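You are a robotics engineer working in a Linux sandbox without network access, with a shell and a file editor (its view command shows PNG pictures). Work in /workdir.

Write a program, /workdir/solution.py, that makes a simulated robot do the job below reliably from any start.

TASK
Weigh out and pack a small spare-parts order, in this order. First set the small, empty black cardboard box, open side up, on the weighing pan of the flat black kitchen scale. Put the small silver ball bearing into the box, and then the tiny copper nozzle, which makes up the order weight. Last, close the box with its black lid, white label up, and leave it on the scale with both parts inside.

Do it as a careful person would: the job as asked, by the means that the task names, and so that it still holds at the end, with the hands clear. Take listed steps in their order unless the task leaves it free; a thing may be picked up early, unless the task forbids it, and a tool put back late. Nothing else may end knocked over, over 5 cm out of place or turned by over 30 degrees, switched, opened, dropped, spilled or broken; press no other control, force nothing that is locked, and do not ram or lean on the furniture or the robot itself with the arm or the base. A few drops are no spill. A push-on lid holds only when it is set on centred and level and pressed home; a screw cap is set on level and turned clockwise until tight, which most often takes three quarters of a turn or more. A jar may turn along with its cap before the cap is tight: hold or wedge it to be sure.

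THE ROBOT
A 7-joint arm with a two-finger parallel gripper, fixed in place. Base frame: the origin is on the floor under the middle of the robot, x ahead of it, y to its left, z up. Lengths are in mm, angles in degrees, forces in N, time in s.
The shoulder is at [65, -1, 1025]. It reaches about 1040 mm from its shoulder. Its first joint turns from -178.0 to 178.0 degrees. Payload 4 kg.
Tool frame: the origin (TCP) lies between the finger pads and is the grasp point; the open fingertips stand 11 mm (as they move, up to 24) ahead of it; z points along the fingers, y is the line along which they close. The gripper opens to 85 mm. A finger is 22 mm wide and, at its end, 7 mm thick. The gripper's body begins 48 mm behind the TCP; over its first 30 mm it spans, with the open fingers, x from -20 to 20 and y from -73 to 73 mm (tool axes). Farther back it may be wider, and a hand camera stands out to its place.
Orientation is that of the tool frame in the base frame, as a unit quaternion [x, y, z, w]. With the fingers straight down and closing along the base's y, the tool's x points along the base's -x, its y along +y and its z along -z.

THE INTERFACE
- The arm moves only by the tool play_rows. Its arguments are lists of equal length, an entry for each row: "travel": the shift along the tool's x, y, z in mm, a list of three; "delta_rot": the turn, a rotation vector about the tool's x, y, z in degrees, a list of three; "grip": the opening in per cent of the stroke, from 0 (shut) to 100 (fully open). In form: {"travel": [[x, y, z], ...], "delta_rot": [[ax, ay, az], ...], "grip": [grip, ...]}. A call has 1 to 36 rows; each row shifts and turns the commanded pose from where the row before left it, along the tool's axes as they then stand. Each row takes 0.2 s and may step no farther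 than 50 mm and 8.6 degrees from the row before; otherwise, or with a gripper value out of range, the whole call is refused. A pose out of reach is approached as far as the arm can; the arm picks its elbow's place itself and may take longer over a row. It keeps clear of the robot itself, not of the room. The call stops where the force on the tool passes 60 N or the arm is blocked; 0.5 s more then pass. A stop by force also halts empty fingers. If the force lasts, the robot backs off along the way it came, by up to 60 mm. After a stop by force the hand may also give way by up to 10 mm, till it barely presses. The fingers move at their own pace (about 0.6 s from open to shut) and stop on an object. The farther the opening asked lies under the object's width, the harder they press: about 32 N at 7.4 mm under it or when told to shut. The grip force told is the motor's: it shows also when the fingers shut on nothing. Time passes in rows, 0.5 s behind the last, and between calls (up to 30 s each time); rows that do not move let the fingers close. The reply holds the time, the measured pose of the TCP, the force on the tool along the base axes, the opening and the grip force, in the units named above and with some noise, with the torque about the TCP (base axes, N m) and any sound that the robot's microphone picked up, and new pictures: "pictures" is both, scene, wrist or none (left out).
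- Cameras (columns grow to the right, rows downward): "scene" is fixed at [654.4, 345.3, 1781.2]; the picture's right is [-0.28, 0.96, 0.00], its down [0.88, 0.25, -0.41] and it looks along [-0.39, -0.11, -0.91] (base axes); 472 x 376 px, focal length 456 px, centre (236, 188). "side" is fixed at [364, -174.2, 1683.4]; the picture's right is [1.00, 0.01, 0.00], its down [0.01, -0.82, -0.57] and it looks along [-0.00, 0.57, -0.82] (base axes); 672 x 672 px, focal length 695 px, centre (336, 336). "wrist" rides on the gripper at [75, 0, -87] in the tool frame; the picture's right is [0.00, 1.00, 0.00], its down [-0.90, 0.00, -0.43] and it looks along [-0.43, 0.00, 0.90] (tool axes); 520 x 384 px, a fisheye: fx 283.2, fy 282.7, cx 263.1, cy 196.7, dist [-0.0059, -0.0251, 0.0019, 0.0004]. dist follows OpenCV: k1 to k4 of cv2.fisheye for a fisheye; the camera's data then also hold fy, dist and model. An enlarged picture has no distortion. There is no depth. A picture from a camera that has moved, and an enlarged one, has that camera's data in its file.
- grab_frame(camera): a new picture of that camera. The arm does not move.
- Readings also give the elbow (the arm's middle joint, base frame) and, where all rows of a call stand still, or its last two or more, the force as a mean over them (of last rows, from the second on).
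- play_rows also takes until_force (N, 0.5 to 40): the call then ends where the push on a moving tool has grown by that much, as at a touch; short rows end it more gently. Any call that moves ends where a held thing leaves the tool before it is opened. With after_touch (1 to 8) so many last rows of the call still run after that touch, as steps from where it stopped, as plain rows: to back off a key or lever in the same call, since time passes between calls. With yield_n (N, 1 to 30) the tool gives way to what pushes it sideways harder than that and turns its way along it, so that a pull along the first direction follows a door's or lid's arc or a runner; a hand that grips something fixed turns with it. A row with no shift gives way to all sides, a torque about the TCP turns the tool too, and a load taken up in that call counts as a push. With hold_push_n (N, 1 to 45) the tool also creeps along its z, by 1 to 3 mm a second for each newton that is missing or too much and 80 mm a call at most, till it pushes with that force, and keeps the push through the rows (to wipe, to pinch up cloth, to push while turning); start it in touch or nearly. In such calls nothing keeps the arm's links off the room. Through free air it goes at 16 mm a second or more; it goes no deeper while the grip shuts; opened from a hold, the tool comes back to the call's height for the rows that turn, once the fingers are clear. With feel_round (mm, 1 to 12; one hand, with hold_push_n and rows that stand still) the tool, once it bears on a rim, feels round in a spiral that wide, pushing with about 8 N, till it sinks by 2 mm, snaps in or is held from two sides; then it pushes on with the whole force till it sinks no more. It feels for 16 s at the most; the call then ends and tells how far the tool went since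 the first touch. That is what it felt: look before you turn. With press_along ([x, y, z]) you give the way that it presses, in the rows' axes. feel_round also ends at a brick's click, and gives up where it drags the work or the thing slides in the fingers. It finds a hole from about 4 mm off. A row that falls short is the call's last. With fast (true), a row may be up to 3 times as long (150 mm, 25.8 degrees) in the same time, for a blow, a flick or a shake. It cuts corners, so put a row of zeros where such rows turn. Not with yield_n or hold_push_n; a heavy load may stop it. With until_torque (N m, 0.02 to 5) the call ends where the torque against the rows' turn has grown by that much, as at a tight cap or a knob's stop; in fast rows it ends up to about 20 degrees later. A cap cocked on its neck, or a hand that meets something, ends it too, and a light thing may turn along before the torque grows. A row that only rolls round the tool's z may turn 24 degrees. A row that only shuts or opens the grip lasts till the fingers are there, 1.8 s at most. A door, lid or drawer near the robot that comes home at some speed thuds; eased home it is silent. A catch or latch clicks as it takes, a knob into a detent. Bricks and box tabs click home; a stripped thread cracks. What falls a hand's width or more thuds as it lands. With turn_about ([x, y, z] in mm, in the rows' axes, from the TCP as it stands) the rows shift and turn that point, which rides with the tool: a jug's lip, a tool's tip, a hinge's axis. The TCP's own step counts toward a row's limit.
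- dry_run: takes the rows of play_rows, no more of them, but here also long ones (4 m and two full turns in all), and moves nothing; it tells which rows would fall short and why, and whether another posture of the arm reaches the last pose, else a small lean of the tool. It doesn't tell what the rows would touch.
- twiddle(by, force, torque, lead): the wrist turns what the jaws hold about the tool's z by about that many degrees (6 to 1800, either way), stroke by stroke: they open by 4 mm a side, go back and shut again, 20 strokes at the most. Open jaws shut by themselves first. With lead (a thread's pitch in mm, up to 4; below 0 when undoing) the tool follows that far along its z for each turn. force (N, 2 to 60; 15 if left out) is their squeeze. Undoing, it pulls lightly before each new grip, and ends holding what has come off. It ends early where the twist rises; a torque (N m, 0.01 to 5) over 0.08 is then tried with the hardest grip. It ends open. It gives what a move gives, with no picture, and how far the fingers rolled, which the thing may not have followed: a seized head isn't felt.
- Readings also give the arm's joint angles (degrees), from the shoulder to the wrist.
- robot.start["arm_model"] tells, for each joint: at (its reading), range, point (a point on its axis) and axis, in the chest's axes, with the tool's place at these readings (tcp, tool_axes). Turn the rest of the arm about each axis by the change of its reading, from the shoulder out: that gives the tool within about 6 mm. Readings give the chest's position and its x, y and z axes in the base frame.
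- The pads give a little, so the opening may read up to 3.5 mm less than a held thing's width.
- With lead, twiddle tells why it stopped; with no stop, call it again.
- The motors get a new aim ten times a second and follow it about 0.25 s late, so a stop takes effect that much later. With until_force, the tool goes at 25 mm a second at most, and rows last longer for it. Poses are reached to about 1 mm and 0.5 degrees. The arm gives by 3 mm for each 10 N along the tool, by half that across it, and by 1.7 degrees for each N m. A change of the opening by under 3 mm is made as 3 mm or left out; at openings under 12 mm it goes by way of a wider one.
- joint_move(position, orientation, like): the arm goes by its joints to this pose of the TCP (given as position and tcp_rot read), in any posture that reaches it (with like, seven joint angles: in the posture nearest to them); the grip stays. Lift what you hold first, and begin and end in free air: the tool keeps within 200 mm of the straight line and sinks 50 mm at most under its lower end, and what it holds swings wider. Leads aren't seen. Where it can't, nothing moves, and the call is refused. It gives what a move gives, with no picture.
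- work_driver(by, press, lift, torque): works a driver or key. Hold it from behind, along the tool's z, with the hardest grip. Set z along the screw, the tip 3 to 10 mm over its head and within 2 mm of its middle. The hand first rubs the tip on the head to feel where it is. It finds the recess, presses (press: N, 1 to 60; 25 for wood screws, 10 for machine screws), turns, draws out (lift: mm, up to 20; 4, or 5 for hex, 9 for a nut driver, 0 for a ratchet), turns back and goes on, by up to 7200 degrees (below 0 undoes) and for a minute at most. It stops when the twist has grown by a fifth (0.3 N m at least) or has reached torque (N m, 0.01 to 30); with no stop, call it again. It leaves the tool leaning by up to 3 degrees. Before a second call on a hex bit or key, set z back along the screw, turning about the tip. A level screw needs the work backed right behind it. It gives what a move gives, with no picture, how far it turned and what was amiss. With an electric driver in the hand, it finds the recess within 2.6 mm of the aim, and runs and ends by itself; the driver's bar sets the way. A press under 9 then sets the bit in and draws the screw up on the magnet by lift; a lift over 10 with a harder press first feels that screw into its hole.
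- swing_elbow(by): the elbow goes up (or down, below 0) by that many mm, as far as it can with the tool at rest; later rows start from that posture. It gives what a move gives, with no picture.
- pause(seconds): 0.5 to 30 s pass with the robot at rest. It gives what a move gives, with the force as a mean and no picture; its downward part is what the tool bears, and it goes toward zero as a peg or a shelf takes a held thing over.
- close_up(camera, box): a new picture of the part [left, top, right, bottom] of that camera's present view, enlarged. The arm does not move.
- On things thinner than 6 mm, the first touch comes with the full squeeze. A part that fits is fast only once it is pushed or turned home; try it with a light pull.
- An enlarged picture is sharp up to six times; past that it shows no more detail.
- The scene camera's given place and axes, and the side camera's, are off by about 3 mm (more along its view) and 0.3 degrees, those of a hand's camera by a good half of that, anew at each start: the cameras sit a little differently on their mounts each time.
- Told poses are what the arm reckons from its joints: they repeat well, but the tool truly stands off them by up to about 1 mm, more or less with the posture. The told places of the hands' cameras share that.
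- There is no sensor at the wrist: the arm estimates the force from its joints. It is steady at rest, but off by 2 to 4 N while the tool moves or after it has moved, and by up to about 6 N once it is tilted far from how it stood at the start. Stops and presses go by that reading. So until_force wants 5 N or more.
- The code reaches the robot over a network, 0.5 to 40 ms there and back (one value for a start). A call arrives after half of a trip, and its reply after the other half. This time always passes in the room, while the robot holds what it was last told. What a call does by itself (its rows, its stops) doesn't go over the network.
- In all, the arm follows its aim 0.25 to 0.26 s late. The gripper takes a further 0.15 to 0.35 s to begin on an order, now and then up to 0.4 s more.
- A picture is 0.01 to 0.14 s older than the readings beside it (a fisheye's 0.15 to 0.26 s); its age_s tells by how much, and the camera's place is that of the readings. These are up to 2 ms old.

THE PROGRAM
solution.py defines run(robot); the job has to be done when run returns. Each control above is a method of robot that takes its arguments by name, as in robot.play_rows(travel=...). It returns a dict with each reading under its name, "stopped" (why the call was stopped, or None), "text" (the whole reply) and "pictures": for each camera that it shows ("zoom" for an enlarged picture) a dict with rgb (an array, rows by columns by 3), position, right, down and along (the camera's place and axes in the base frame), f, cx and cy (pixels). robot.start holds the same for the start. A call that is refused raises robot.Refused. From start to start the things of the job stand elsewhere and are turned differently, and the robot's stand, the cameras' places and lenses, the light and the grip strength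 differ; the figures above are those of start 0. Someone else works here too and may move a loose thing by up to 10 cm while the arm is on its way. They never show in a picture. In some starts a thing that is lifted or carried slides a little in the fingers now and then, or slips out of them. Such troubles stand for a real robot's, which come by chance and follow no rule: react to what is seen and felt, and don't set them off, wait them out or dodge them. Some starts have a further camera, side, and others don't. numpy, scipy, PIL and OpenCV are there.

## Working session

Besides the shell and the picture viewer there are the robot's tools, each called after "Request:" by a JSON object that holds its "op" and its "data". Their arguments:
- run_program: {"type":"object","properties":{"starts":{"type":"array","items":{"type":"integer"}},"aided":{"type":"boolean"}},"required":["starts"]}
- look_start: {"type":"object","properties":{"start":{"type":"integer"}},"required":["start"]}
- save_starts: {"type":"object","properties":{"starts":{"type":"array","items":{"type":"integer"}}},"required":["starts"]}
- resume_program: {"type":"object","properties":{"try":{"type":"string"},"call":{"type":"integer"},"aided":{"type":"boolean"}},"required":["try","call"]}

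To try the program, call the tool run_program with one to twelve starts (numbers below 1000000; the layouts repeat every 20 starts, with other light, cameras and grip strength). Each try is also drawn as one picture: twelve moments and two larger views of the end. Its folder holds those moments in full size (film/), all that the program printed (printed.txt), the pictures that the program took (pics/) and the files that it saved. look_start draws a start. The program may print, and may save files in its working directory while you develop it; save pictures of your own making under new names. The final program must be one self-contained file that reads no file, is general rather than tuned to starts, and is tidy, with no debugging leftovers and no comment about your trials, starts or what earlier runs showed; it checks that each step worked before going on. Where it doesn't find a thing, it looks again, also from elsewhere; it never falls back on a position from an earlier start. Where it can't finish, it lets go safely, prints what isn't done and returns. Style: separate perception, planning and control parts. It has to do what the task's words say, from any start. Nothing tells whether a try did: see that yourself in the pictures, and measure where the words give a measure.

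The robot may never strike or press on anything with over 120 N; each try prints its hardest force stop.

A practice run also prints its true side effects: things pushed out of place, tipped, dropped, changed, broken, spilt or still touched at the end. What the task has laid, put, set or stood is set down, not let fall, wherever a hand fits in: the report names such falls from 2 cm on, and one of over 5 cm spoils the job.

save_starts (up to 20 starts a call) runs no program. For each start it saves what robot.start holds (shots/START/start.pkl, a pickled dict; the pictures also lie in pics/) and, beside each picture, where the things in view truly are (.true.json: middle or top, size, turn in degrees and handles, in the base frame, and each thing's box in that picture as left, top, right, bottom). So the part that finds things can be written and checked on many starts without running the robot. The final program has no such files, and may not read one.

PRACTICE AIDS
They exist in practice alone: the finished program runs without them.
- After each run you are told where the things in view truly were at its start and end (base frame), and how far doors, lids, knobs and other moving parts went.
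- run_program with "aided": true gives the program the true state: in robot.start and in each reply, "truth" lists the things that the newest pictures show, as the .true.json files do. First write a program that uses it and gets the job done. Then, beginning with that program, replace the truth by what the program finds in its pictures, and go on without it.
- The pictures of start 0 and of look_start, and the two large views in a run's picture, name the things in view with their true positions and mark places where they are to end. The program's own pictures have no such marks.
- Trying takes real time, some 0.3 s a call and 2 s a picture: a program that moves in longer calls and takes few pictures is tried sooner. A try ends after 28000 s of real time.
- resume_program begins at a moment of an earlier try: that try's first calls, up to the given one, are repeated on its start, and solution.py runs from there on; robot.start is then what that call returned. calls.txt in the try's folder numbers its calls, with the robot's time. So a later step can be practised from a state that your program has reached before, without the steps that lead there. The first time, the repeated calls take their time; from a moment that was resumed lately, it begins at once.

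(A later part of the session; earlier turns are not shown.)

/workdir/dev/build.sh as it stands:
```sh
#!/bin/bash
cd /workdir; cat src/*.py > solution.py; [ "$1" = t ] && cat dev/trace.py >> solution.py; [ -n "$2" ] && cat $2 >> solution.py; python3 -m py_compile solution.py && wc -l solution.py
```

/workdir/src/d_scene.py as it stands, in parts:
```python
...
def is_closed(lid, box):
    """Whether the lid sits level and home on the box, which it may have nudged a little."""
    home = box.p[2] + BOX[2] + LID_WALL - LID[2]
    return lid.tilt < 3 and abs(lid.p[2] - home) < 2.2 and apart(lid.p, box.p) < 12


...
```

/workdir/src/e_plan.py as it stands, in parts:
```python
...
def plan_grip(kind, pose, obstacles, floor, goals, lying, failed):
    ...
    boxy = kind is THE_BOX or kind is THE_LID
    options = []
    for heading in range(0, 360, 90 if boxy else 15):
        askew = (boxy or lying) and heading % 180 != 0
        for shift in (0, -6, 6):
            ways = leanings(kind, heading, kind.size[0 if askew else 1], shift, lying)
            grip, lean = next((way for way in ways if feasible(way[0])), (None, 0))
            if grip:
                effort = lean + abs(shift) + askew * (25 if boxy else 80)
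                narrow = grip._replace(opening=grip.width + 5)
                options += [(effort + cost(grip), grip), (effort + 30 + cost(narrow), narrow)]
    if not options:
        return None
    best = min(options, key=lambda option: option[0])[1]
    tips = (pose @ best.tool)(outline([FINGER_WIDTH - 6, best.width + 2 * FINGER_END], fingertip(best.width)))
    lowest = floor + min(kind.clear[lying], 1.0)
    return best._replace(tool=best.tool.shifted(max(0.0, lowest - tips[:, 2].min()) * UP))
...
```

```bash
cd /workdir && cp -r src /tmp/src_bak3 && python3 dev/t_hem.py 011 012 017 022 > /tmp/hem_before.txt 2>&1; 
sed -i 's/return lid.tilt < 3 and abs(lid.p\[2\] - home) < 2.2 and/return lid.tilt < 6 and abs(lid.p[2] - home) < 3.2 and/' src/d_scene.py
sed -i 's/effort = lean + abs(shift) + askew/effort = lean + 0.05 * lean ** 2 + abs(shift) + askew/' src/e_plan.py
dev/build.sh t; python3 dev/t_hem.py 011 012 017 022 > /tmp/hem_after.txt 2>&1; wc -l /tmp/hem_before.txt; diff /tmp/hem_before.txt /tmp/hem_after.txt | head -60; cat dev/t_hem.py
```

```text
1438 solution.py
39 /tmp/hem_before.txt
3c3
< 011_start12 box:0/w40+12/t0 bearing:0/w22+12/t12 nozzle:0/w8+12/t0 lid:0/w45+12/t0
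---
> 011_start12 box:0/w40+12/t0 bearing:0/w22+12/t9 nozzle:0/w8+12/t0 lid:0/w45+12/t0
19c19
< 017_start123 box:0/w40+12/t0 bearing:0/w22+12/t0 nozzle:1/w8+12/t9 lid:0/w45+12/t0
---
> 017_start123 box:0/w40+12/t0 bearing:0/w22+12/t0 nozzle:6/w8+12/t6 lid:0/w45+12/t0
23c23
< 017_start127 box:0/w40+12/t12 bearing:0/w22+12/t0 nozzle:0/w8+12/t0 lid:0/w45+12/t0
---
> 017_start127 box:0/w40+12/t9 bearing:0/w22+12/t0 nozzle:0/w8+12/t0 lid:0/w45+12/t0
28c28
< 022_start212 box:0/w40+12/t0 bearing:0/w22+12/t12 nozzle:0/w8+12/t0 lid:0/w45+12/t0
---
> 022_start212 box:0/w40+12/t0 bearing:0/w22+12/t9 nozzle:0/w8+12/t0 lid:0/w45+12/t0
34c34
< 022_start218 box:4/w40+12/t42 bearing:3/w22+12/t6 nozzle:0/w8+12/t0 lid:0/w45+12/t0
---
> 022_start218 box:3/w54+12/t15 bearing:3/w22+12/t6 nozzle:0/w8+12/t0 lid:0/w45+12/t0
from load import *
import re
from multiprocessing import Pool
ns=core(); globals().update(ns)
K={k.name:k for k in (THE_BOX,THE_BEARING,THE_NOZZLE,THE_LID)}
def picks(run):
    V=rv(ns,run); C=pickle.load(open(f'/workdir/runs/{run}/scene_calls.pkl','rb'))
    c=C[-1]; sc=Scene(); sc.bench=Bench(*c['bench']); sc.scale=Pose(*c['scale'][1:])
    m=Map(sc)
    for i in range(1,7): m.take_in(V[i])
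    L=open(f'/workdir/runs/{run}/log.txt').read().split('\n'); done=set()
    for l in L:
        a=re.match(r'locate\( (\w+)\) -> \(\[(\S+) (\S+) (\S+) y(\S+) t\S+\],V(\d+)',l)
        if a: last=a
        if l.startswith('plan_grip') and last[1] not in done:
            done.add(last[1]); kind=K[last[1]]; pose=level(*map(float,last.groups()[1:5])); v=V[int(last[6])]
            m.take_in(v); sc.box=pose if kind is THE_BOX else sc.pan
            yield kind,pose,m,sc,v
def one(run):
    out=[]; rng=np.random.default_rng(1)
    for kind,pose,m,sc,v in picks(run):
        ob=m.obstacles(kind,pose); goals=both_ways(sc.pan.shifted(12*UP)) if kind in (THE_BOX,THE_LID) else ()
        g=plan_grip(kind,pose,ob,sc.bench.z,goals,False,[])
        t=pose@g.tool; ob=ob[ob[:,2]>sc.bench.z+3]
        out.append(f"{kind.name}:{'HEMMED' if is_hemmed_in(t,g.opening,ob) else ''}{hand_crowding(t,g.opening,ob):.0f}/w{g.width:.0f}+{g.opening-g.width:.0f}/t{t.tilt:.0f}")
    return run+' '+' '.join(out)
if __name__=='__main__':
    cv2.setNumThreads(1)
    R=[os.path.basename(d) for p in sys.argv[1:] for d in sorted(glob.glob(f'/workdir/runs/{p}*')) if os.path.exists(d+'/scene_calls.pkl')]
    for l in Pool(4).map(one,R): print(l)
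```

```bash
cd /workdir && cat src/f_arm.py && cat dev/check.py && ls runs | tail -30
```

```text
# ----------------------------------------------------------------------------- control

class Setback(Exception):
    """A step didn't go as planned; the job looks again and goes on from what it sees."""


class GiveUp(Exception):
    """The job can't be finished."""


class Arm:
    """Moves the hand to poses in the base frame and takes pictures with its camera."""

    def __init__(self, robot):
        self.robot, self.reply = robot, robot.start
        self.aim, self.asked, self.gripping = self.pose, FULL_OPENING, False
        self.lens = robot.start["pictures"]["wrist"]

    @property
    def pose(self):
        return Pose(self.reply["position"], Rotation.from_quat(self.reply["tcp_rot"]).as_matrix())

    @property
    def holds(self):
        return self.reply["gripper_force"] > 4 and self.reply["width"] > self.asked + 1.5

    @property
    def wound_up(self):
        """Whether the upper arm has twisted so far that the arm may run out of room."""
        return abs(self.reply["joint angles"][2]) > 52

    def off_by(self, pose):
        """The distance from a pose, with a degree counted as a millimetre."""
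        return max(np.linalg.norm(self.pose.p - pose.p), np.linalg.norm(turn_of(self.pose.R.T @ pose.R)))

    def call(self, control, **arguments):
        try:
            return getattr(self.robot, control)(**arguments)
        except self.robot.Refused as refusal:
            raise Setback(f"the robot refused ({refusal})") from refusal

    def follow(self, poses, until_force=None):
        """Runs through poses; returns whether a touch ended the move."""
        options = {"until_force": until_force} if until_force else {}
        for first in range(0, len(poses), 36):
            part = poses[first:first + 36]
            rows = [a.inverse() @ b for a, b in zip([self.aim] + part, part)]
            self.reply = self.call(
                "play_rows", travel=[row.p.tolist() for row in rows],
                delta_rot=[turn_of(row.R).tolist() for row in rows],
                grip=[100 * self.asked / FULL_OPENING] * len(rows), **options)
            stopped, short = self.reply["stopped"], not until_force and self.off_by(part[-1]) > 8
            self.aim = self.pose if stopped or short else part[-1]
            if self.gripping and not self.holds:
                self.gripping = False
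                raise Setback("the thing slipped out of the fingers")
            if stopped and until_force:
                return True
            if stopped or short:
                raise Setback(stopped or "the arm fell short")
        return False

    def move(self, pose, step=40.0):
        """Goes straight to a pose through free air and comes to rest there."""
        self.follow(path(self.aim, pose, step) + [pose])
        if self.off_by(pose) > 2:
            self.aim = self.pose

    def settle(self, pose):
        """Goes to a nearby pose and takes out what the joints fall short by."""
        self.move(pose, 20)
        for _ in range(2):
            if self.off_by(pose) > 0.7:
                self.aim = self.pose
                self.move(pose)

    def feel(self, pose, force=7.0, step=1.5):
        """Goes slowly towards a pose; returns whether it touched something, and then barely presses."""
        stopped = self.follow(path(self.aim, pose, step), force)
        held_back = not stopped and self.off_by(pose) > 3.5
        if held_back:
            self.follow([self.pose])
        return stopped or held_back

    def rise(self, by, step=20.0):
        above = self.aim.shifted(by * UP)
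        self.move(leaned_into_reach(above, above([0, 0, fingertip(self.asked)])), step)

    def jaws(self, opening):
        self.asked, self.gripping = opening, False
        self.follow([self.aim])

    def grip(self, opening):
        """Closes the jaws; returns whether there is something between them."""
        self.jaws(opening)
        self.gripping = self.holds
        return self.gripping

    def unwind(self, pose):
        """Goes to a pose by the joints, into a posture with the elbow up and room to turn."""
        with suppress(Setback):
            self.reply = self.call(
                "joint_move", position=pose.p.tolist(), orientation=Rotation.from_matrix(pose.R).as_quat().tolist(),
                like=[azimuth(pose.p), 10, 0, 80, 0, 70, 0])
            self.aim = self.pose
        self.move(pose)

    def picture(self, point=None, radius=None):
        """An enlarged picture of the ground round a point, or of most of what the camera sees."""
        box = [123, 20, 403, 270]
        if point is not None:
            ray = (self.pose @ MOUNT).inverse()(point)
            aside = max(np.hypot(ray[0], ray[1]), 1e-6)
            middle = ray[:2] / aside * np.arctan2(aside, ray[2]) * self.lens["f"] + [self.lens["cx"], self.lens["cy"]]
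            half = self.lens["f"] * np.arctan(radius / np.linalg.norm(ray))
            limit = np.array(self.lens["rgb"].shape[1::-1])
            box = [int(v) for v in (*np.clip(middle - half, 0, limit - 30), *np.clip(middle + half, 30, limit))]
        return self.call("close_up", camera="wrist", box=box)["pictures"]["zoom"]
"""compact check of traced+aided runs"""
import sys,glob,os,pickle,re,numpy as np
for d in sorted(sum((glob.glob(f'/workdir/runs/{p}*') for p in sys.argv[1:]),[])):
    L=open(d+'/log.txt').read(); pr=open(d+'/printed.txt').read().strip().split('\n')
    sc=[float(x) for x in re.findall(r'^find\(.*-> (\d\.\d+)\[',L,re.M)]
    b=re.search(r'measure_bench.*-> \(([\d.]+)',L).group(1)
    print(os.path.basename(d),pr[-1][:8],'bench',b,'minscore',min(sc),'closings',L.count('\nis_closed'),L.strip().split('\n')[-1])
018_start18
018_start2
018_start3
018_start4
018_start5
018_start6
018_start7
018_start8
018_start9
019_start18
020_start12
020_start130
020_start18
020_start6
021_start12
021_start123
021_start130
021_start7
022_start212
022_start213
022_start214
022_start215
022_start216
022_start217
022_start218
022_start219
022_start220
022_start221
022_start222
022_start223
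```

```bash
cd /workdir && cat src/c_find.py | sed -n 1,219p; grep -n -B3 "^is_closed" runs/022_start217/log.txt | cut -c1-200 | head -24
```

```text
Bench = namedtuple("Bench", "z warm red")           # its height and its wood's colour
Sighting = namedtuple("Sighting", "score pose")


def measure_bench(views):
    """The wood's colour, and the height at which the wood looks alike in overlapping views."""
    grey, warm, red = (np.array([getattr(v, name) for v in views]) for name in ("grey", "warm", "red"))
    light = grey > np.percentile(grey, 60)
    bench = Bench(None, np.median(warm[light]), np.median(red[light]))
    grains = []
    for view in views:
        grain = cv2.GaussianBlur(view.grey, (0, 0), 1.2) - cv2.GaussianBlur(view.grey, (0, 0), 5)
        wood = cv2.erode(np.uint8(neutral(view, bench) < 0.5), np.ones((9, 9), np.uint8))
        grains.append(np.tanh(grain / 0.03) * wood)
    x, y, top = np.mean([view.camera.p for view in views], axis=0)

    def likeness(z):
        laid = np.nan_to_num([v.on_plane(g, level(x, y, z), 450, 0.5) for v, g in zip(views, grains)])
        return (laid.sum(0) ** 2).sum() / (laid ** 2).sum()

    z = max(np.arange(top - 600, top - 250, 4.0), key=likeness)
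    return bench._replace(z=max(z + np.arange(-4, 4.1, 0.25), key=likeness))


def neutral(view, bench):
    """0 on bare wood, 1 on black, white or steel things and on the hand itself."""
    dark = np.percentile(view.grey, 90) - 1.3 - view.grey
    return np.clip(np.maximum((bench.warm - view.warm - 0.04) / 0.16, dark / 0.2), 0, 1).astype(np.float32)


def best_of(sightings, least=-np.inf):
    """The sighting with the highest score, or None if there is none over the least."""
    return max((one for one in sightings if one.score > least), key=lambda one: one.score, default=None)


def distinct(sightings, gap, count=4):
    """The best sightings that are not one and the same."""
    kept = []
    for one in sorted(sightings, key=lambda s: -s.score):
        if len(kept) < count and all(apart(one.pose.p, other.pose.p) > gap for other in kept):
            kept.append(one)
    return kept


def peaks(scores, plane, k, gap, count=3):
    """The highest places of a map that is centred on a plane's origin."""
    scores, r, found = np.nan_to_num(scores, nan=-9), round(gap * k), []
    for _ in range(count):
        row, column = np.unravel_index(np.argmax(scores), scores.shape)
        place = (np.array([column, row]) - len(scores) // 2) / k
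        found.append(Sighting(float(scores[row, column]), plane @ level(*place, 0)))
        scores[max(0, row - r):row + r + 1, max(0, column - r):column + r + 1] = -9
    return found


def sweep(view, layers, size, pattern, support, half, k, yaws, gap=20):
    """Scores a pattern at every place and yaw within half of the support's origin.

    The pattern gets, for each layer, a function that gives the layer's mean over a
    rectangle (x from, x to, y from, y to) on the thing's top; unseen parts count as 0.
    """
    n, margin = round(half * k), round((size[0] / 2 + 20) * k)
    blur = max(0.3, 0.4 * view.resolution(support.p) / k)
    layers = [cv2.GaussianBlur(layer, (0, 0), blur) for layer in layers]

    def means(layer, top):
        sums = cv2.integral(np.nan_to_num(view.on_plane(layer, top, (n + margin) / k, k)), sdepth=cv2.CV_64F)

        def mean(*bounds):
            x0, x1, y0, y1 = (margin + int(np.floor(bound * k + 1)) for bound in bounds)
            strip = sums[y1:y1 + 2 * n + 1] - sums[y0:y0 + 2 * n + 1]
            return (strip[:, x1:x1 + 2 * n + 1] - strip[:, x0:x0 + 2 * n + 1]) / ((x1 - x0) * (y1 - y0))
        return mean

    found = []
    for yaw in yaws:
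        top = support @ level(0, 0, size[2], yaw)
        scores = pattern(*[means(layer, top) for layer in layers])
        found += peaks(scores, support @ level(0, 0, 0, yaw), k, gap)
    return distinct(found, gap)


def bands(x0, x1, y0, y1, start, end, trim=0.0):
    """The four strips that lie from start to end outside a rectangle's sides; +y comes last."""
    return [(x0 - end, x0 - start, y0 + trim, y1 - trim), (x1 + start, x1 + end, y0 + trim, y1 - trim),
            (x0 + trim, x1 - trim, y0 - end, y0 - start), (x0 + trim, x1 - trim, y1 + start, y1 + end)]


def bounds_of(size):
    return -size[0] / 2, size[0] / 2, -size[1] / 2, size[1] / 2


def spot_scale(view, bench, support, half):
    """A large slab that is not wood, with a bright, greenish display near one end."""
    def pattern(slab, grey, red):
        inside = [slab(*band) for band in bands(*bounds_of(SCALE), -14, -2, 20)]
        outside = [slab(*band) for band in bands(*bounds_of(SCALE), 2, 14, 20)]
        steps = np.sort(np.subtract(inside, outside) / 2, axis=0)
        around = bands(*DISPLAY, 2, 8)
        lit = grey(*DISPLAY) - np.mean([grey(*band) for band in around], axis=0)
        green = np.mean([red(*band) for band in around], axis=0) - red(*DISPLAY)
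        display = np.clip(lit / 0.6, 0, 1) / 2 + np.clip(green / 0.08, 0, 1) / 2
        return (steps.mean(0) + steps[1] + display) / 3
    layers = [2 * neutral(view, bench) - 1, view.grey, view.red]
    return sweep(view, layers, SCALE, pattern, support, half, 0.4, range(0, 360, 5))


def spot_box(view, bench, support, half):
    """A black patch of the box's size with wood round it."""
    def pattern(black, wood):
        inside = np.min([black(*band) for band in bands(*bounds_of(BOX), -14, -2, 2)], axis=0)
        outside = np.sort([wood(*band) for band in bands(*bounds_of(BOX), 4, 11)], axis=0)
        return inside * (outside.mean(0) + outside[1]) / 2
    black = np.clip((np.percentile(view.grey, 90) - 0.4 - view.grey) / 0.4, 0, 1).astype(np.float32)
    layers = [black, 1 - neutral(view, bench)]
    return sweep(view, layers, BOX * [1, 1, 0.5], pattern, support, half, 0.6, range(0, 180, 15))


def spot_rim(view, bench, support, half):
    """The two edges of the box's rim on all four sides; this works on the black pan too."""
    def pattern(shade):
        total = 0
        for part in (-1, 1):
            x, y = np.sort([2 * part, (BOX[0] / 2 - 3) * part]), np.sort([2 * part, (BOX[1] / 2 - 3) * part])
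            inner, rim, outer = (
                np.array([shade(*band[:2], *y) for band in strips[:2]] + [shade(*x, *band[2:]) for band in strips[2:]])
                for strips in (bands(*bounds_of(BOX), *span) for span in ((-WALL - 1, -WALL), (-WALL, 0), (0, 1))))
            total = total + (np.tanh(abs(rim - inner) / 0.15) + np.tanh(abs(rim - outer) / 0.15)) / 4
        return (total.min(0) + total.mean(0)) / 2
    return sweep(view, [view.grey], BOX, pattern, support, half, 2.0, range(0, 180, 3), 1.2)


def spot_lid(view, bench, support, half):
    """A white label with a barcode along one side and a black strip along the other."""
    def pattern(blue):
        inside = [blue(*band) for band in bands(*LABEL, -2.5, 0, 3)]
        outside = [blue(*band) for band in bands(*LABEL, 0, 2.5, 3)]
        steps = np.tanh(np.subtract(inside, outside) / 0.4)
        strip = blue(-25, 25, -30, -24) - blue(-25, 25, 15, 21)
        bars = [blue(-26, -20, *y) + blue(20, 26, *y) - 2 * blue(-18, 18, *y) for y in ((-17.5, -12.5), (4.5, 9.5))]
        way_round = np.tanh(strip / 0.5) + np.tanh((bars[0] - bars[1]) / 0.4)
        return 0.5 * steps.min(0) + 0.3 * steps.mean(0) + 0.1 * way_round
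    return sweep(view, [np.log(view.rgb[..., 2] + 8)], LID, pattern, support, half, 0.6, range(0, 360, 8))


def spot_bearing(view, bench, support, half):
    """Two bright steel rings with a dark seal between them."""
    k = 2.0
    grey = cv2.GaussianBlur(view.grey, (0, 0), max(0.3, 0.4 * view.resolution(support.p) / k))
    grey = view.on_plane(grey, support @ level(0, 0, BEARING[2]), half, k)
    unseen, grey = np.float32(np.isnan(grey)), np.nan_to_num(grey)
    radius = np.hypot(*np.mgrid[-12 * k:12 * k + 1, -12 * k:12 * k + 1]) / k
    face = (radius > BORE) & (radius < BEARING[0] / 2 - 0.3)
    weight = face / face.sum()
    rings = np.clip(abs(radius - np.mean(SEAL)) - np.ptp(SEAL) / 2, -0.7, 0.7)
    rings -= (rings * weight).sum()
    rings /= np.sqrt((rings ** 2 * weight).sum())
    spread = cv2.filter2D(grey ** 2, -1, weight) - cv2.filter2D(grey, -1, weight) ** 2
    scores = cv2.filter2D(grey, -1, rings * weight) / np.sqrt(spread.clip(0) + 0.1 ** 2)
    return peaks(np.where(cv2.filter2D(unseen, -1, weight) < 0.01, scores, 0), support, k, BEARING[0] / 2)


def copper_patches(view, bench, support, half):
    """Small patches that are redder than the wood: sighting (x along the patch), length, breadth."""
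    k = 3.0
    red = cv2.GaussianBlur(view.red, (0, 0), max(0.3, 0.4 * view.resolution(support.p)))
    red = np.nan_to_num(view.on_plane(red, support @ level(0, 0, NOZZLE[2] / 2), half, k) - bench.red)
    disc = cv2.getStructuringElement(cv2.MORPH_ELLIPSE, (7, 7))
    mask = cv2.morphologyEx(np.uint8(red > 0.15), cv2.MORPH_CLOSE, disc)
    for contour in cv2.findContours(mask, cv2.RETR_EXTERNAL, cv2.CHAIN_APPROX_SIMPLE)[0]:
        m = cv2.moments(cv2.convexHull(contour))
        if not 15 < m["m00"] / k ** 2 < 170:
            continue
        left, top, width, height = cv2.boundingRect(contour)
        redness = np.percentile(red[top:top + height, left:left + width], 80)
        place = (np.array([m["m10"], m["m01"]]) / m["m00"] - len(red) // 2) / k
        spreads, axes = np.linalg.eigh(np.array([[m["mu20"], m["mu11"]], [m["mu11"], m["mu02"]]]) / m["m00"])
        breadth, length = 4 * np.sqrt(spreads) / k
        score = min(redness / 0.35, 1) * min(breadth / 6, 1) * min(16 / length, 1) ** 2
        yaw = np.degrees(np.arctan2(axes[1, 1], axes[0, 1]))
        yield Sighting(score, support @ level(*place, 0, yaw)), length, breadth


def spot_nozzle(view, bench, support, half):
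    return distinct([one for one, _, _ in copper_patches(view, bench, support, half)], NOZZLE[0])


def is_lying(view, bench, nozzle):
    """Whether the nozzle, seen from straight above, is on its side."""
    return any(length > 1.35 * breadth for _, length, breadth in copper_patches(view, bench, nozzle, 12))


def fit_box(view, guess):
    """The rim's two edges are easily taken for one another, so the fit is tried a wall's width aside too."""
    edges = pieces(outline(BOX, BOX[2]), 0) + pieces(outline(BOX, BOX[2], WALL), 0)
    tilt = 3 if guess.tilt > 5 else 0

    def best_from(poses):
        fits = [fit_edges(view, edges, pose, (2, 2, 1.5, tilt, tilt, 3), (1.0, 0.6, 0.4)) for pose in poses]
        return best_of(Sighting(np.tanh(steps / 0.15).mean(), pose) for pose, steps in fits)

    first = best_from([guess @ level(0, 0, 0, yaw) for yaw in (-3, 0, 3)]).pose
    rim = first(BOX[2] * UP)
    again = first.shifted(view.slid(rim, guess(BOX[2] * UP)[2]) - rim)
    return best_from([first] + [again @ level(x, y, 0) for x in (-WALL, 0, WALL) for y in (-WALL, 0, WALL)])


def fit_lid(view, guess, squash=(0, 0, 0)):
    edges = pieces(rectangle(*LABEL, LID[2]), 1)
    pose, steps = fit_edges(view, edges, guess, (4, 4, 4, 5, 5, 6), (4, 3, 2, 1, 0.6, 0.4), squash)
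    return Sighting(np.mean(steps > 0.8), pose)


def fit_bearing(view, guess):
    edges = pieces(circle(SEAL[0], BEARING[2]), 1) + pieces(circle(SEAL[1], BEARING[2]), -1)
    pose, steps = fit_edges(view, edges, guess, (3, 3, 1.5, 8, 8, 0), (1.5, 1, 0.6, 0.4))
    return Sighting(np.mean(steps > 0.5), pose)
176-   #117 play_ n16 [443.0 545.3 933.7 y45.5 t0.0] w43.6/19.4 F[0.2, -1.1, -0.6] j3=-9.0 j4=34.9 t138.0  
177-   #118 play_ n20 [443.1 545.3 926.2 y45.5 t0.1] w44.4/22.2 F[0.9, -0.7, 2.1] j3=-9.0 j4=36.1 t142.0 stopped in row 18: the force on the tool changed b 
178-measure_lid() -> [443.5 545.7 901.4 y45.4 t0.2] 0.0s TRUE [443.0, 546.0, 908.0] y46.0 t0 foot902.0
179:is_closed([443.5 545.7 901.4 y45.4 t0.2] [442.0 542.1 896.8 y45.2 t0.0]) -> True 0.0s
--
183-   #123 play_ n6 [423.3 517.8 955.0 y54.6 t25.6] w85.1/0.0 F[-2.9, -1.1, 0.5] j3=-13.7 j4=86.0 t148.0  
184-find( lid V44 [442.  542.1 896.8] 35) -> 1.00[441.7 546.6 900.6 y45.4 t3.2] 0.1s TRUE [443.0, 546.0, 908.0] y45.0 t0 foot902.0
185-lid_on_box() -> [441.7 546.6 900.6 y45.4 t3.2] 0.1s TRUE [443.0, 546.0, 908.0] y45.0 t0 foot902.0
186:is_closed([441.7 546.6 900.6 y45.4 t3.2] [442.0 542.1 896.8 y45.2 t0.0]) -> False 0.0s
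--
217-   #148 play_ n16 [443.2 547.8 930.6 y45.4 t1.3] w44.4/23.2 F[-1.8, -2.6, 1.7] j3=-10.6 j4=32.0 t169.2  
218-   #149 play_ n20 [443.1 548.3 924.0 y45.3 t1.3] w44.4/23.6 F[-1.7, -1.6, 2.7] j3=-10.6 j4=33.1 t173.6 stopped in row 19: the force on the tool changed b 
219-measure_lid() -> [443.3 548.9 901.4 y45.4 t0.2] 0.0s TRUE [443.0, 549.0, 908.0] y46.0 t0 foot902.0
220:is_closed([443.3 548.9 901.4 y45.4 t0.2] [442.9 544.6 896.4 y45.4 t0.0]) -> True 0.0s
--
224-   #154 play_ n6 [425.0 519.7 955.3 y55.4 t25.4] w85.1/0.1 F[-1.8, -1.8, 0.5] j3=-15.1 j4=85.2 t178.7  
225-find( lid V54 [442.9 544.6 896.4] 35) -> 1.00[442.0 549.1 900.4 y45.6 t3.4] 0.1s TRUE [443.0, 549.0, 908.0] y46.0 t0 foot902.0
226-lid_on_box() -> [442.0 549.1 900.4 y45.6 t3.4] 0.1s TRUE [443.0, 549.0, 908.0] y46.0 t0 foot902.0
227:is_closed([442.0 549.1 900.4 y45.6 t3.4] [442.9 544.6 896.4 y45.4 t0.0]) -> False 0.0s
--
258-   #179 play_ n16 [441.5 550.4 931.0 y45.5 t1.5] w44.4/22.8 F[-1.6, -1.6, 2.0] j3=-11.1 j4=29.8 t200.4  
259-   #180 play_ n20 [441.9 550.2 924.1 y45.4 t1.2] w44.4/23.6 F[-0.2, -1.6, 3.8] j3=-11.1 j4=31.8 t204.9 stopped in row 20: the force on the tool changed b 
260-measure_lid() -> [442.6 550.7 901.5 y45.2 t0.4] 0.0s TRUE [442.0, 551.0, 908.0] y45.0 t0 foot902.0
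261:is_closed([442.6 550.7 901.5 y45.2 t0.4] [442.4 547.6 896.3 y45.6 t0.0]) -> True 0.0s
```

```bash
cd /workdir && cat src/a_geom.py src/b_view.py; cat dev/load.py
```

```text
"""Weigh out and pack a spare-parts order: box on the scale, bearing in, nozzle in, lid on.

Lengths are in mm, angles in degrees, forces in N. The parts of this file are geometry,
perception (hand camera only), planning, control, and the job that ties them together.
"""
from collections import namedtuple
from contextlib import contextmanager, suppress

import cv2
import numpy as np
from scipy import ndimage
from scipy.spatial.transform import Rotation

# Sizes of the things. A thing's frame has its origin in the middle of its underside, z up.
SCALE = np.array([216.0, 168.0, 18.0])      # x runs from the display to the far end
DISPLAY = (-98.0, -73.0, -30.0, 30.0)       # x from, x to, y from, y to
BUTTON = np.array([-87.0, -57.0, 21.0])     # the top of the tare button
PAN_MIDDLE, PAN = np.array([18.0, 0.0, 18.0]), np.array([140.0, 146.0])
BOX, WALL, FLOOR = np.array([53.5, 39.5, 15.0]), 1.55, 2.0
LID, LID_WALL = np.array([58.8, 44.8, 13.0]), 2.0
LABEL = (-28.0, 28.0, -22.0, 14.0)          # on the lid's top, with the barcode towards -y
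BEARING, BORE, SEAL = np.array([22.0, 22.0, 7.0]), 4.0, (6.1, 9.3)      # radii: bore, dark seal
NOZZLE = np.array([8.0, 8.0, 12.0])

# The hand, in the tool frame.
FINGER_WIDTH, FINGER_END = 22.0, 7.0
FINGER_PROFILE = ((0, 0), (FINGER_END, 0), (13, 6), (22, 35))       # out from the pad, back from the tip
FULL_OPENING = 85.0
CAMERA_PLACE, CAMERA_PITCH = np.array([75.0, 0.0, -87.0]), 25.5

UP = np.array([0.0, 0.0, 1.0])


# ----------------------------------------------------------------------------- geometry

class Pose:
    """A place p and an orientation R. Calling it maps points from its frame to the outer one."""

    def __init__(self, p=(0, 0, 0), R=np.eye(3)):
        self.p, self.R = np.array(p, float), np.array(R, float)

    def __call__(self, points):
        return np.asarray(points, float) @ self.R.T + self.p

    def __matmul__(self, other):
        return Pose(self(other.p), self.R @ other.R)

    def inverse(self):
        return Pose(-self.p @ self.R, self.R.T)

    def shifted(self, by):
        return Pose(self.p + by, self.R)

    @property
    def yaw(self):
        return np.degrees(np.arctan2(self.R[1, 0], self.R[0, 0]))

    @property
    def tilt(self):
        return np.degrees(np.arccos(np.clip(abs(self.R[2, 2]), 0, 1)))


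def turn(vector):
    return Rotation.from_rotvec(np.array(vector, float), degrees=True).as_matrix()


def turn_of(R):
    return Rotation.from_matrix(R).as_rotvec(degrees=True)


def level(x, y, z, yaw=0.0):
    return Pose([x, y, z], turn(yaw * UP))


def direction(angle):
    return np.array([np.cos(np.radians(angle)), np.sin(np.radians(angle)), 0.0])


def nearest(angle, to, period=360.0):
    """The equivalent of an angle that lies nearest to another."""
    return angle + period * np.round((to - angle) / period)


def apart(a, b):
    """The horizontal distance between two points."""
    return float(np.hypot(a[0] - b[0], a[1] - b[1]))


def rectangle(x0, x1, y0, y1, z):
    """Corners, anticlockwise as seen from above."""
    return np.array([[x0, y0, z], [x1, y0, z], [x1, y1, z], [x0, y1, z]], float)


def outline(size, z, inset=0.0):
    x, y = size[0] / 2 - inset, size[1] / 2 - inset
    return rectangle(-x, x, -y, y, z)


def circle(radius, z, count=24):
    return np.array([radius * direction(a) + z * UP for a in np.arange(count) * 360 / count])


def fingertip(opening):
    """How far the fingertips stand ahead of the TCP; they swing forward as the jaws shut."""
    return np.sqrt(57.5 ** 2 - (opening / 2 - 5.5) ** 2) - 32.4


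MOUNT = Pose(CAMERA_PLACE, turn([0, -CAMERA_PITCH, 0]) @ turn([0, 0, 90]))


# ----------------------------------------------------------------------------- perception

class View:
    """An enlarged (pinhole) picture of the hand camera, and the pose that it was taken from."""

    def __init__(self, picture, tool, mount):
        self.tool, self.camera = tool, tool @ mount
        self.f, self.centre = picture["f"], np.array([picture["cx"], picture["cy"]])
        self.rgb = picture["rgb"].astype(np.float32)
        self.grey = np.log(self.rgb.mean(2) + 8)
        red, green, blue = cv2.split(np.log(cv2.GaussianBlur(self.rgb, (0, 0), 0.8) + 8))
        self.warm, self.red = red - blue, red - green

    def project(self, points):
        q = self.camera.inverse()(points)
        return self.centre + self.f * q[..., :2] / np.maximum(q[..., 2:], 1.0)

    def resolution(self, point):
        """Pixels per mm at a point."""
        return self.f / max(self.camera.inverse()(point)[2], 1.0)

    def slid(self, point, z):
        """The point at a height that shows at the same place in the picture as another."""
        ray = point - self.camera.p
        return self.camera.p + ray * (z - self.camera.p[2]) / ray[2]

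    def middle(self, z):
        """The point at a height that shows in the middle of the picture."""
        return self.slid(self.camera([*(np.array(self.grey.shape[::-1]) / 2 - self.centre), self.f]), z)

    def on_plane(self, layer, plane, half, k):
        """A layer of the picture laid onto a plane, k pixels per mm; NaN where it is unseen."""
        n = round(half * k)
        seen = self.camera.inverse() @ plane
        lens = np.array([[self.f, 0, self.centre[0]], [0, self.f, self.centre[1]], [0, 0, 1]])
        H = lens @ np.column_stack([seen.R[:, :2] / k, seen([-n / k, -n / k, 0])])
        return cv2.warpPerspective(layer, H, (2 * n + 1,) * 2, borderValue=np.nan,
                                   flags=cv2.INTER_LINEAR | cv2.WARP_INVERSE_MAP)


def pieces(corners, sign, length=9.0, closed=True):
    """Cuts a line into short edges (a, b, sign); sign is +1 if its left is brighter, 0 if unknown."""
    ends = list(corners) + list(corners[:1]) * closed
    edges = []
    for a, b in zip(ends, ends[1:]):
        cuts = np.linspace(a, b, 1 + max(1, round(np.linalg.norm(b - a) / length)))
        edges += [(p, q, sign) for p, q in zip(cuts, cuts[1:])]
    return edges


def fit_edges(view, edges, pose, slack, reaches=(2.0, 1.0, 0.6, 0.4), squash=(0, 0, 0)):
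    """Moves a model's edges onto those in the picture, searching ever less far from them.

    slack is the doubt about the pose's three shifts and three turns, in its own axes, and
    squash that about its size along them. Returns the fitted pose and, for each edge, the
    step in brightness that was found on it.
    """
    a, b, sign = (np.array(column, float) for column in zip(*edges))
    middle, slack = (a + b) / 2, np.array(slack, float)
    offsets = np.linspace(-3, 3, 61)

    def moved(x):
        return pose @ Pose(x[:3] * slack[:3], turn(x[3:6] * slack[3:]) * (1 + x[6] * np.array(squash)))

    x, rows = np.zeros(7), np.arange(len(a))
    for reach in reaches:
        now = moved(x)
        k = view.resolution(now(middle.mean(0)))
        pa, pb = view.project(now(a)), view.project(now(b))
        left = (pb - pa)[:, ::-1] * [1, -1] / np.linalg.norm(pb - pa, axis=1)[:, None]
        along = pa[:, None] + (pb - pa)[:, None] * np.linspace(0.05, 0.95, 15)[:, None]
        spots = along[:, :, None] + left[:, None, None] * (offsets * reach * k)[:, None]
        spots = spots.reshape(-1, len(offsets), 2).astype(np.float32)
        shade = cv2.remap(view.grey, spots, None, cv2.INTER_LINEAR, borderMode=cv2.BORDER_REPLICATE)
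        profile = np.sqrt(np.exp(shade).reshape(len(a), -1, len(offsets)).mean(1))
        blur = max(0.8 / k, 0.15 * reach) / (0.1 * reach)
        step = ndimage.gaussian_filter1d(profile, blur, order=1, mode="nearest") * blur * 2.5
        step = np.where(sign[:, None] == 0, abs(step), step * sign[:, None])
        crest = (step > np.roll(step, 1, 1)) & (step >= np.roll(step, -1, 1)) & (step > 0)
        best = np.argmax(crest * step * np.exp(-offsets ** 2 / 2), axis=1).clip(1, len(offsets) - 2)
        before, peak, after = (step[rows, best + i] for i in (-1, 0, 1))
        fine = (before - after) / np.minimum(2 * (before - 2 * peak + after), -1e-9)
        found = (offsets[best] + 0.1 * fine.clip(-1, 1)) * reach
        strength = peak * crest[rows, best]
        origin = view.project(now(middle))

        def miss(x):
            return np.sum((view.project(moved(x)(middle)) - origin) * left, axis=1) / k - found

        for _ in range(4):
            error = miss(x)
            J = np.array([miss(x + 0.01 * unit) - error for unit in np.eye(7)]).T / 0.01
            weight = np.minimum(strength, 1.0) / (1 + (2 * error / reach) ** 2) / (0.3 * reach) ** 2
            x = x - np.linalg.solve(J.T * weight @ J + np.eye(7), J.T * weight @ error + x)
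    return moved(np.append(x[:6], 0)), strength * (abs(miss(x)) < max(0.3, 0.8 / k))


def calibrate_mount(pictures):
    """Finds the camera's true place on the hand from the outline of the fully open fingers."""
    blend = dict(pictures[0], rgb=np.mean([picture["rgb"] for picture in pictures], axis=0))
    tip, side, edges = fingertip(FULL_OPENING), FINGER_WIDTH / 2, []
    for sign in (1, -1):
        y = sign * FULL_OPENING / 2
        edges += pieces(np.array([[side - 5, y, tip], [5 - side, y, tip]]), -sign, 4, False)
        edges += pieces(np.array([[-side, y, tip - 6], [-side, y, tip - 22]]), -sign, 4, False)
    view = View(blend, Pose(), MOUNT)
    fingers, steps = fit_edges(view, edges, Pose(), (4, 4, 4, 0, 0, 0), (4, 3, 2, 1, 0.6, 0.4))
    return MOUNT.shifted(-fingers.p) if np.mean(steps > 0.3) > 0.5 else MOUNT
import glob,pickle,sys,os,numpy as np,cv2
sys.path.insert(0,'/workdir/dev')
from mont import mont
def core(upto='z'):
    src=''.join(open(f).read() for f in sorted(glob.glob('/workdir/src/*.py')) if os.path.basename(f)[0]<=upto)
    open('/tmp/core_mod.py','w').write(src); ns={}
    exec(compile(src,'/tmp/core_mod.py','exec'),ns); return ns
def shots(run): return pickle.load(open(f'/workdir/runs/{run}/shots.pkl','rb'))
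RUNS=[f'008_start{i}' for i in (0,1,2,3,6,7,8,12,14,18)]
def draw(view,edges,pose,good=None,g=0.7,k=1):
    im=(255*(view.rgb[...,::-1]/255.)**g).astype(np.uint8).copy()
    if k!=1: im=cv2.resize(im,None,fx=k,fy=k,interpolation=cv2.INTER_CUBIC)
    for i,(a,b,s) in enumerate(edges):
        pa,pb=[tuple((((view.project(pose(p))+0.5)*k-0.5)*16).round().astype(int).tolist()) for p in (a,b)]
        cv2.line(im,pa,pb,(0,255,0) if good is None or good[i]>0.15 else (0,0,255),1,cv2.LINE_AA,4)
    return im
def views(ns,run):
    S=shots(run); m=ns['calibrate_mount']([s['pic'] for s in S if s['tag']=='survey'])
    for s in S: s['v']=ns['View'](s['pic'],ns['Pose'](s['p'],s['R']),m)
    return S,m
def true(ns,s,name):
    t=s['truth'][name]; yaw=t['yaw']+(90 if 'scale' in name else 0)
    return ns['level'](*t['centre'][:2],t['foot_top_z'][0],yaw)
np.set_printoptions(precision=2,suppress=True,linewidth=200)
def rv(ns,run):
    """views of a traced run"""
    V=pickle.load(open(f'/workdir/runs/{run}/views.pkl','rb'))
    class L:
        def __len__(s): return len(V)
        def truth(s,i): return V[i]['truth']
        def __getitem__(s,i):
            v=V[i]; pic=dict(v['pic'],rgb=cv2.imdecode(v['pic']['rgb'],1))
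            return ns['View'](pic,ns['Pose'](v['p'],v['R']),ns['Pose'](v['mount'],ns['MOUNT'].R))
    return L()
def im(view,g=0.6): return (255*(view.rgb[...,::-1]/255.)**g).astype(np.uint8)
```

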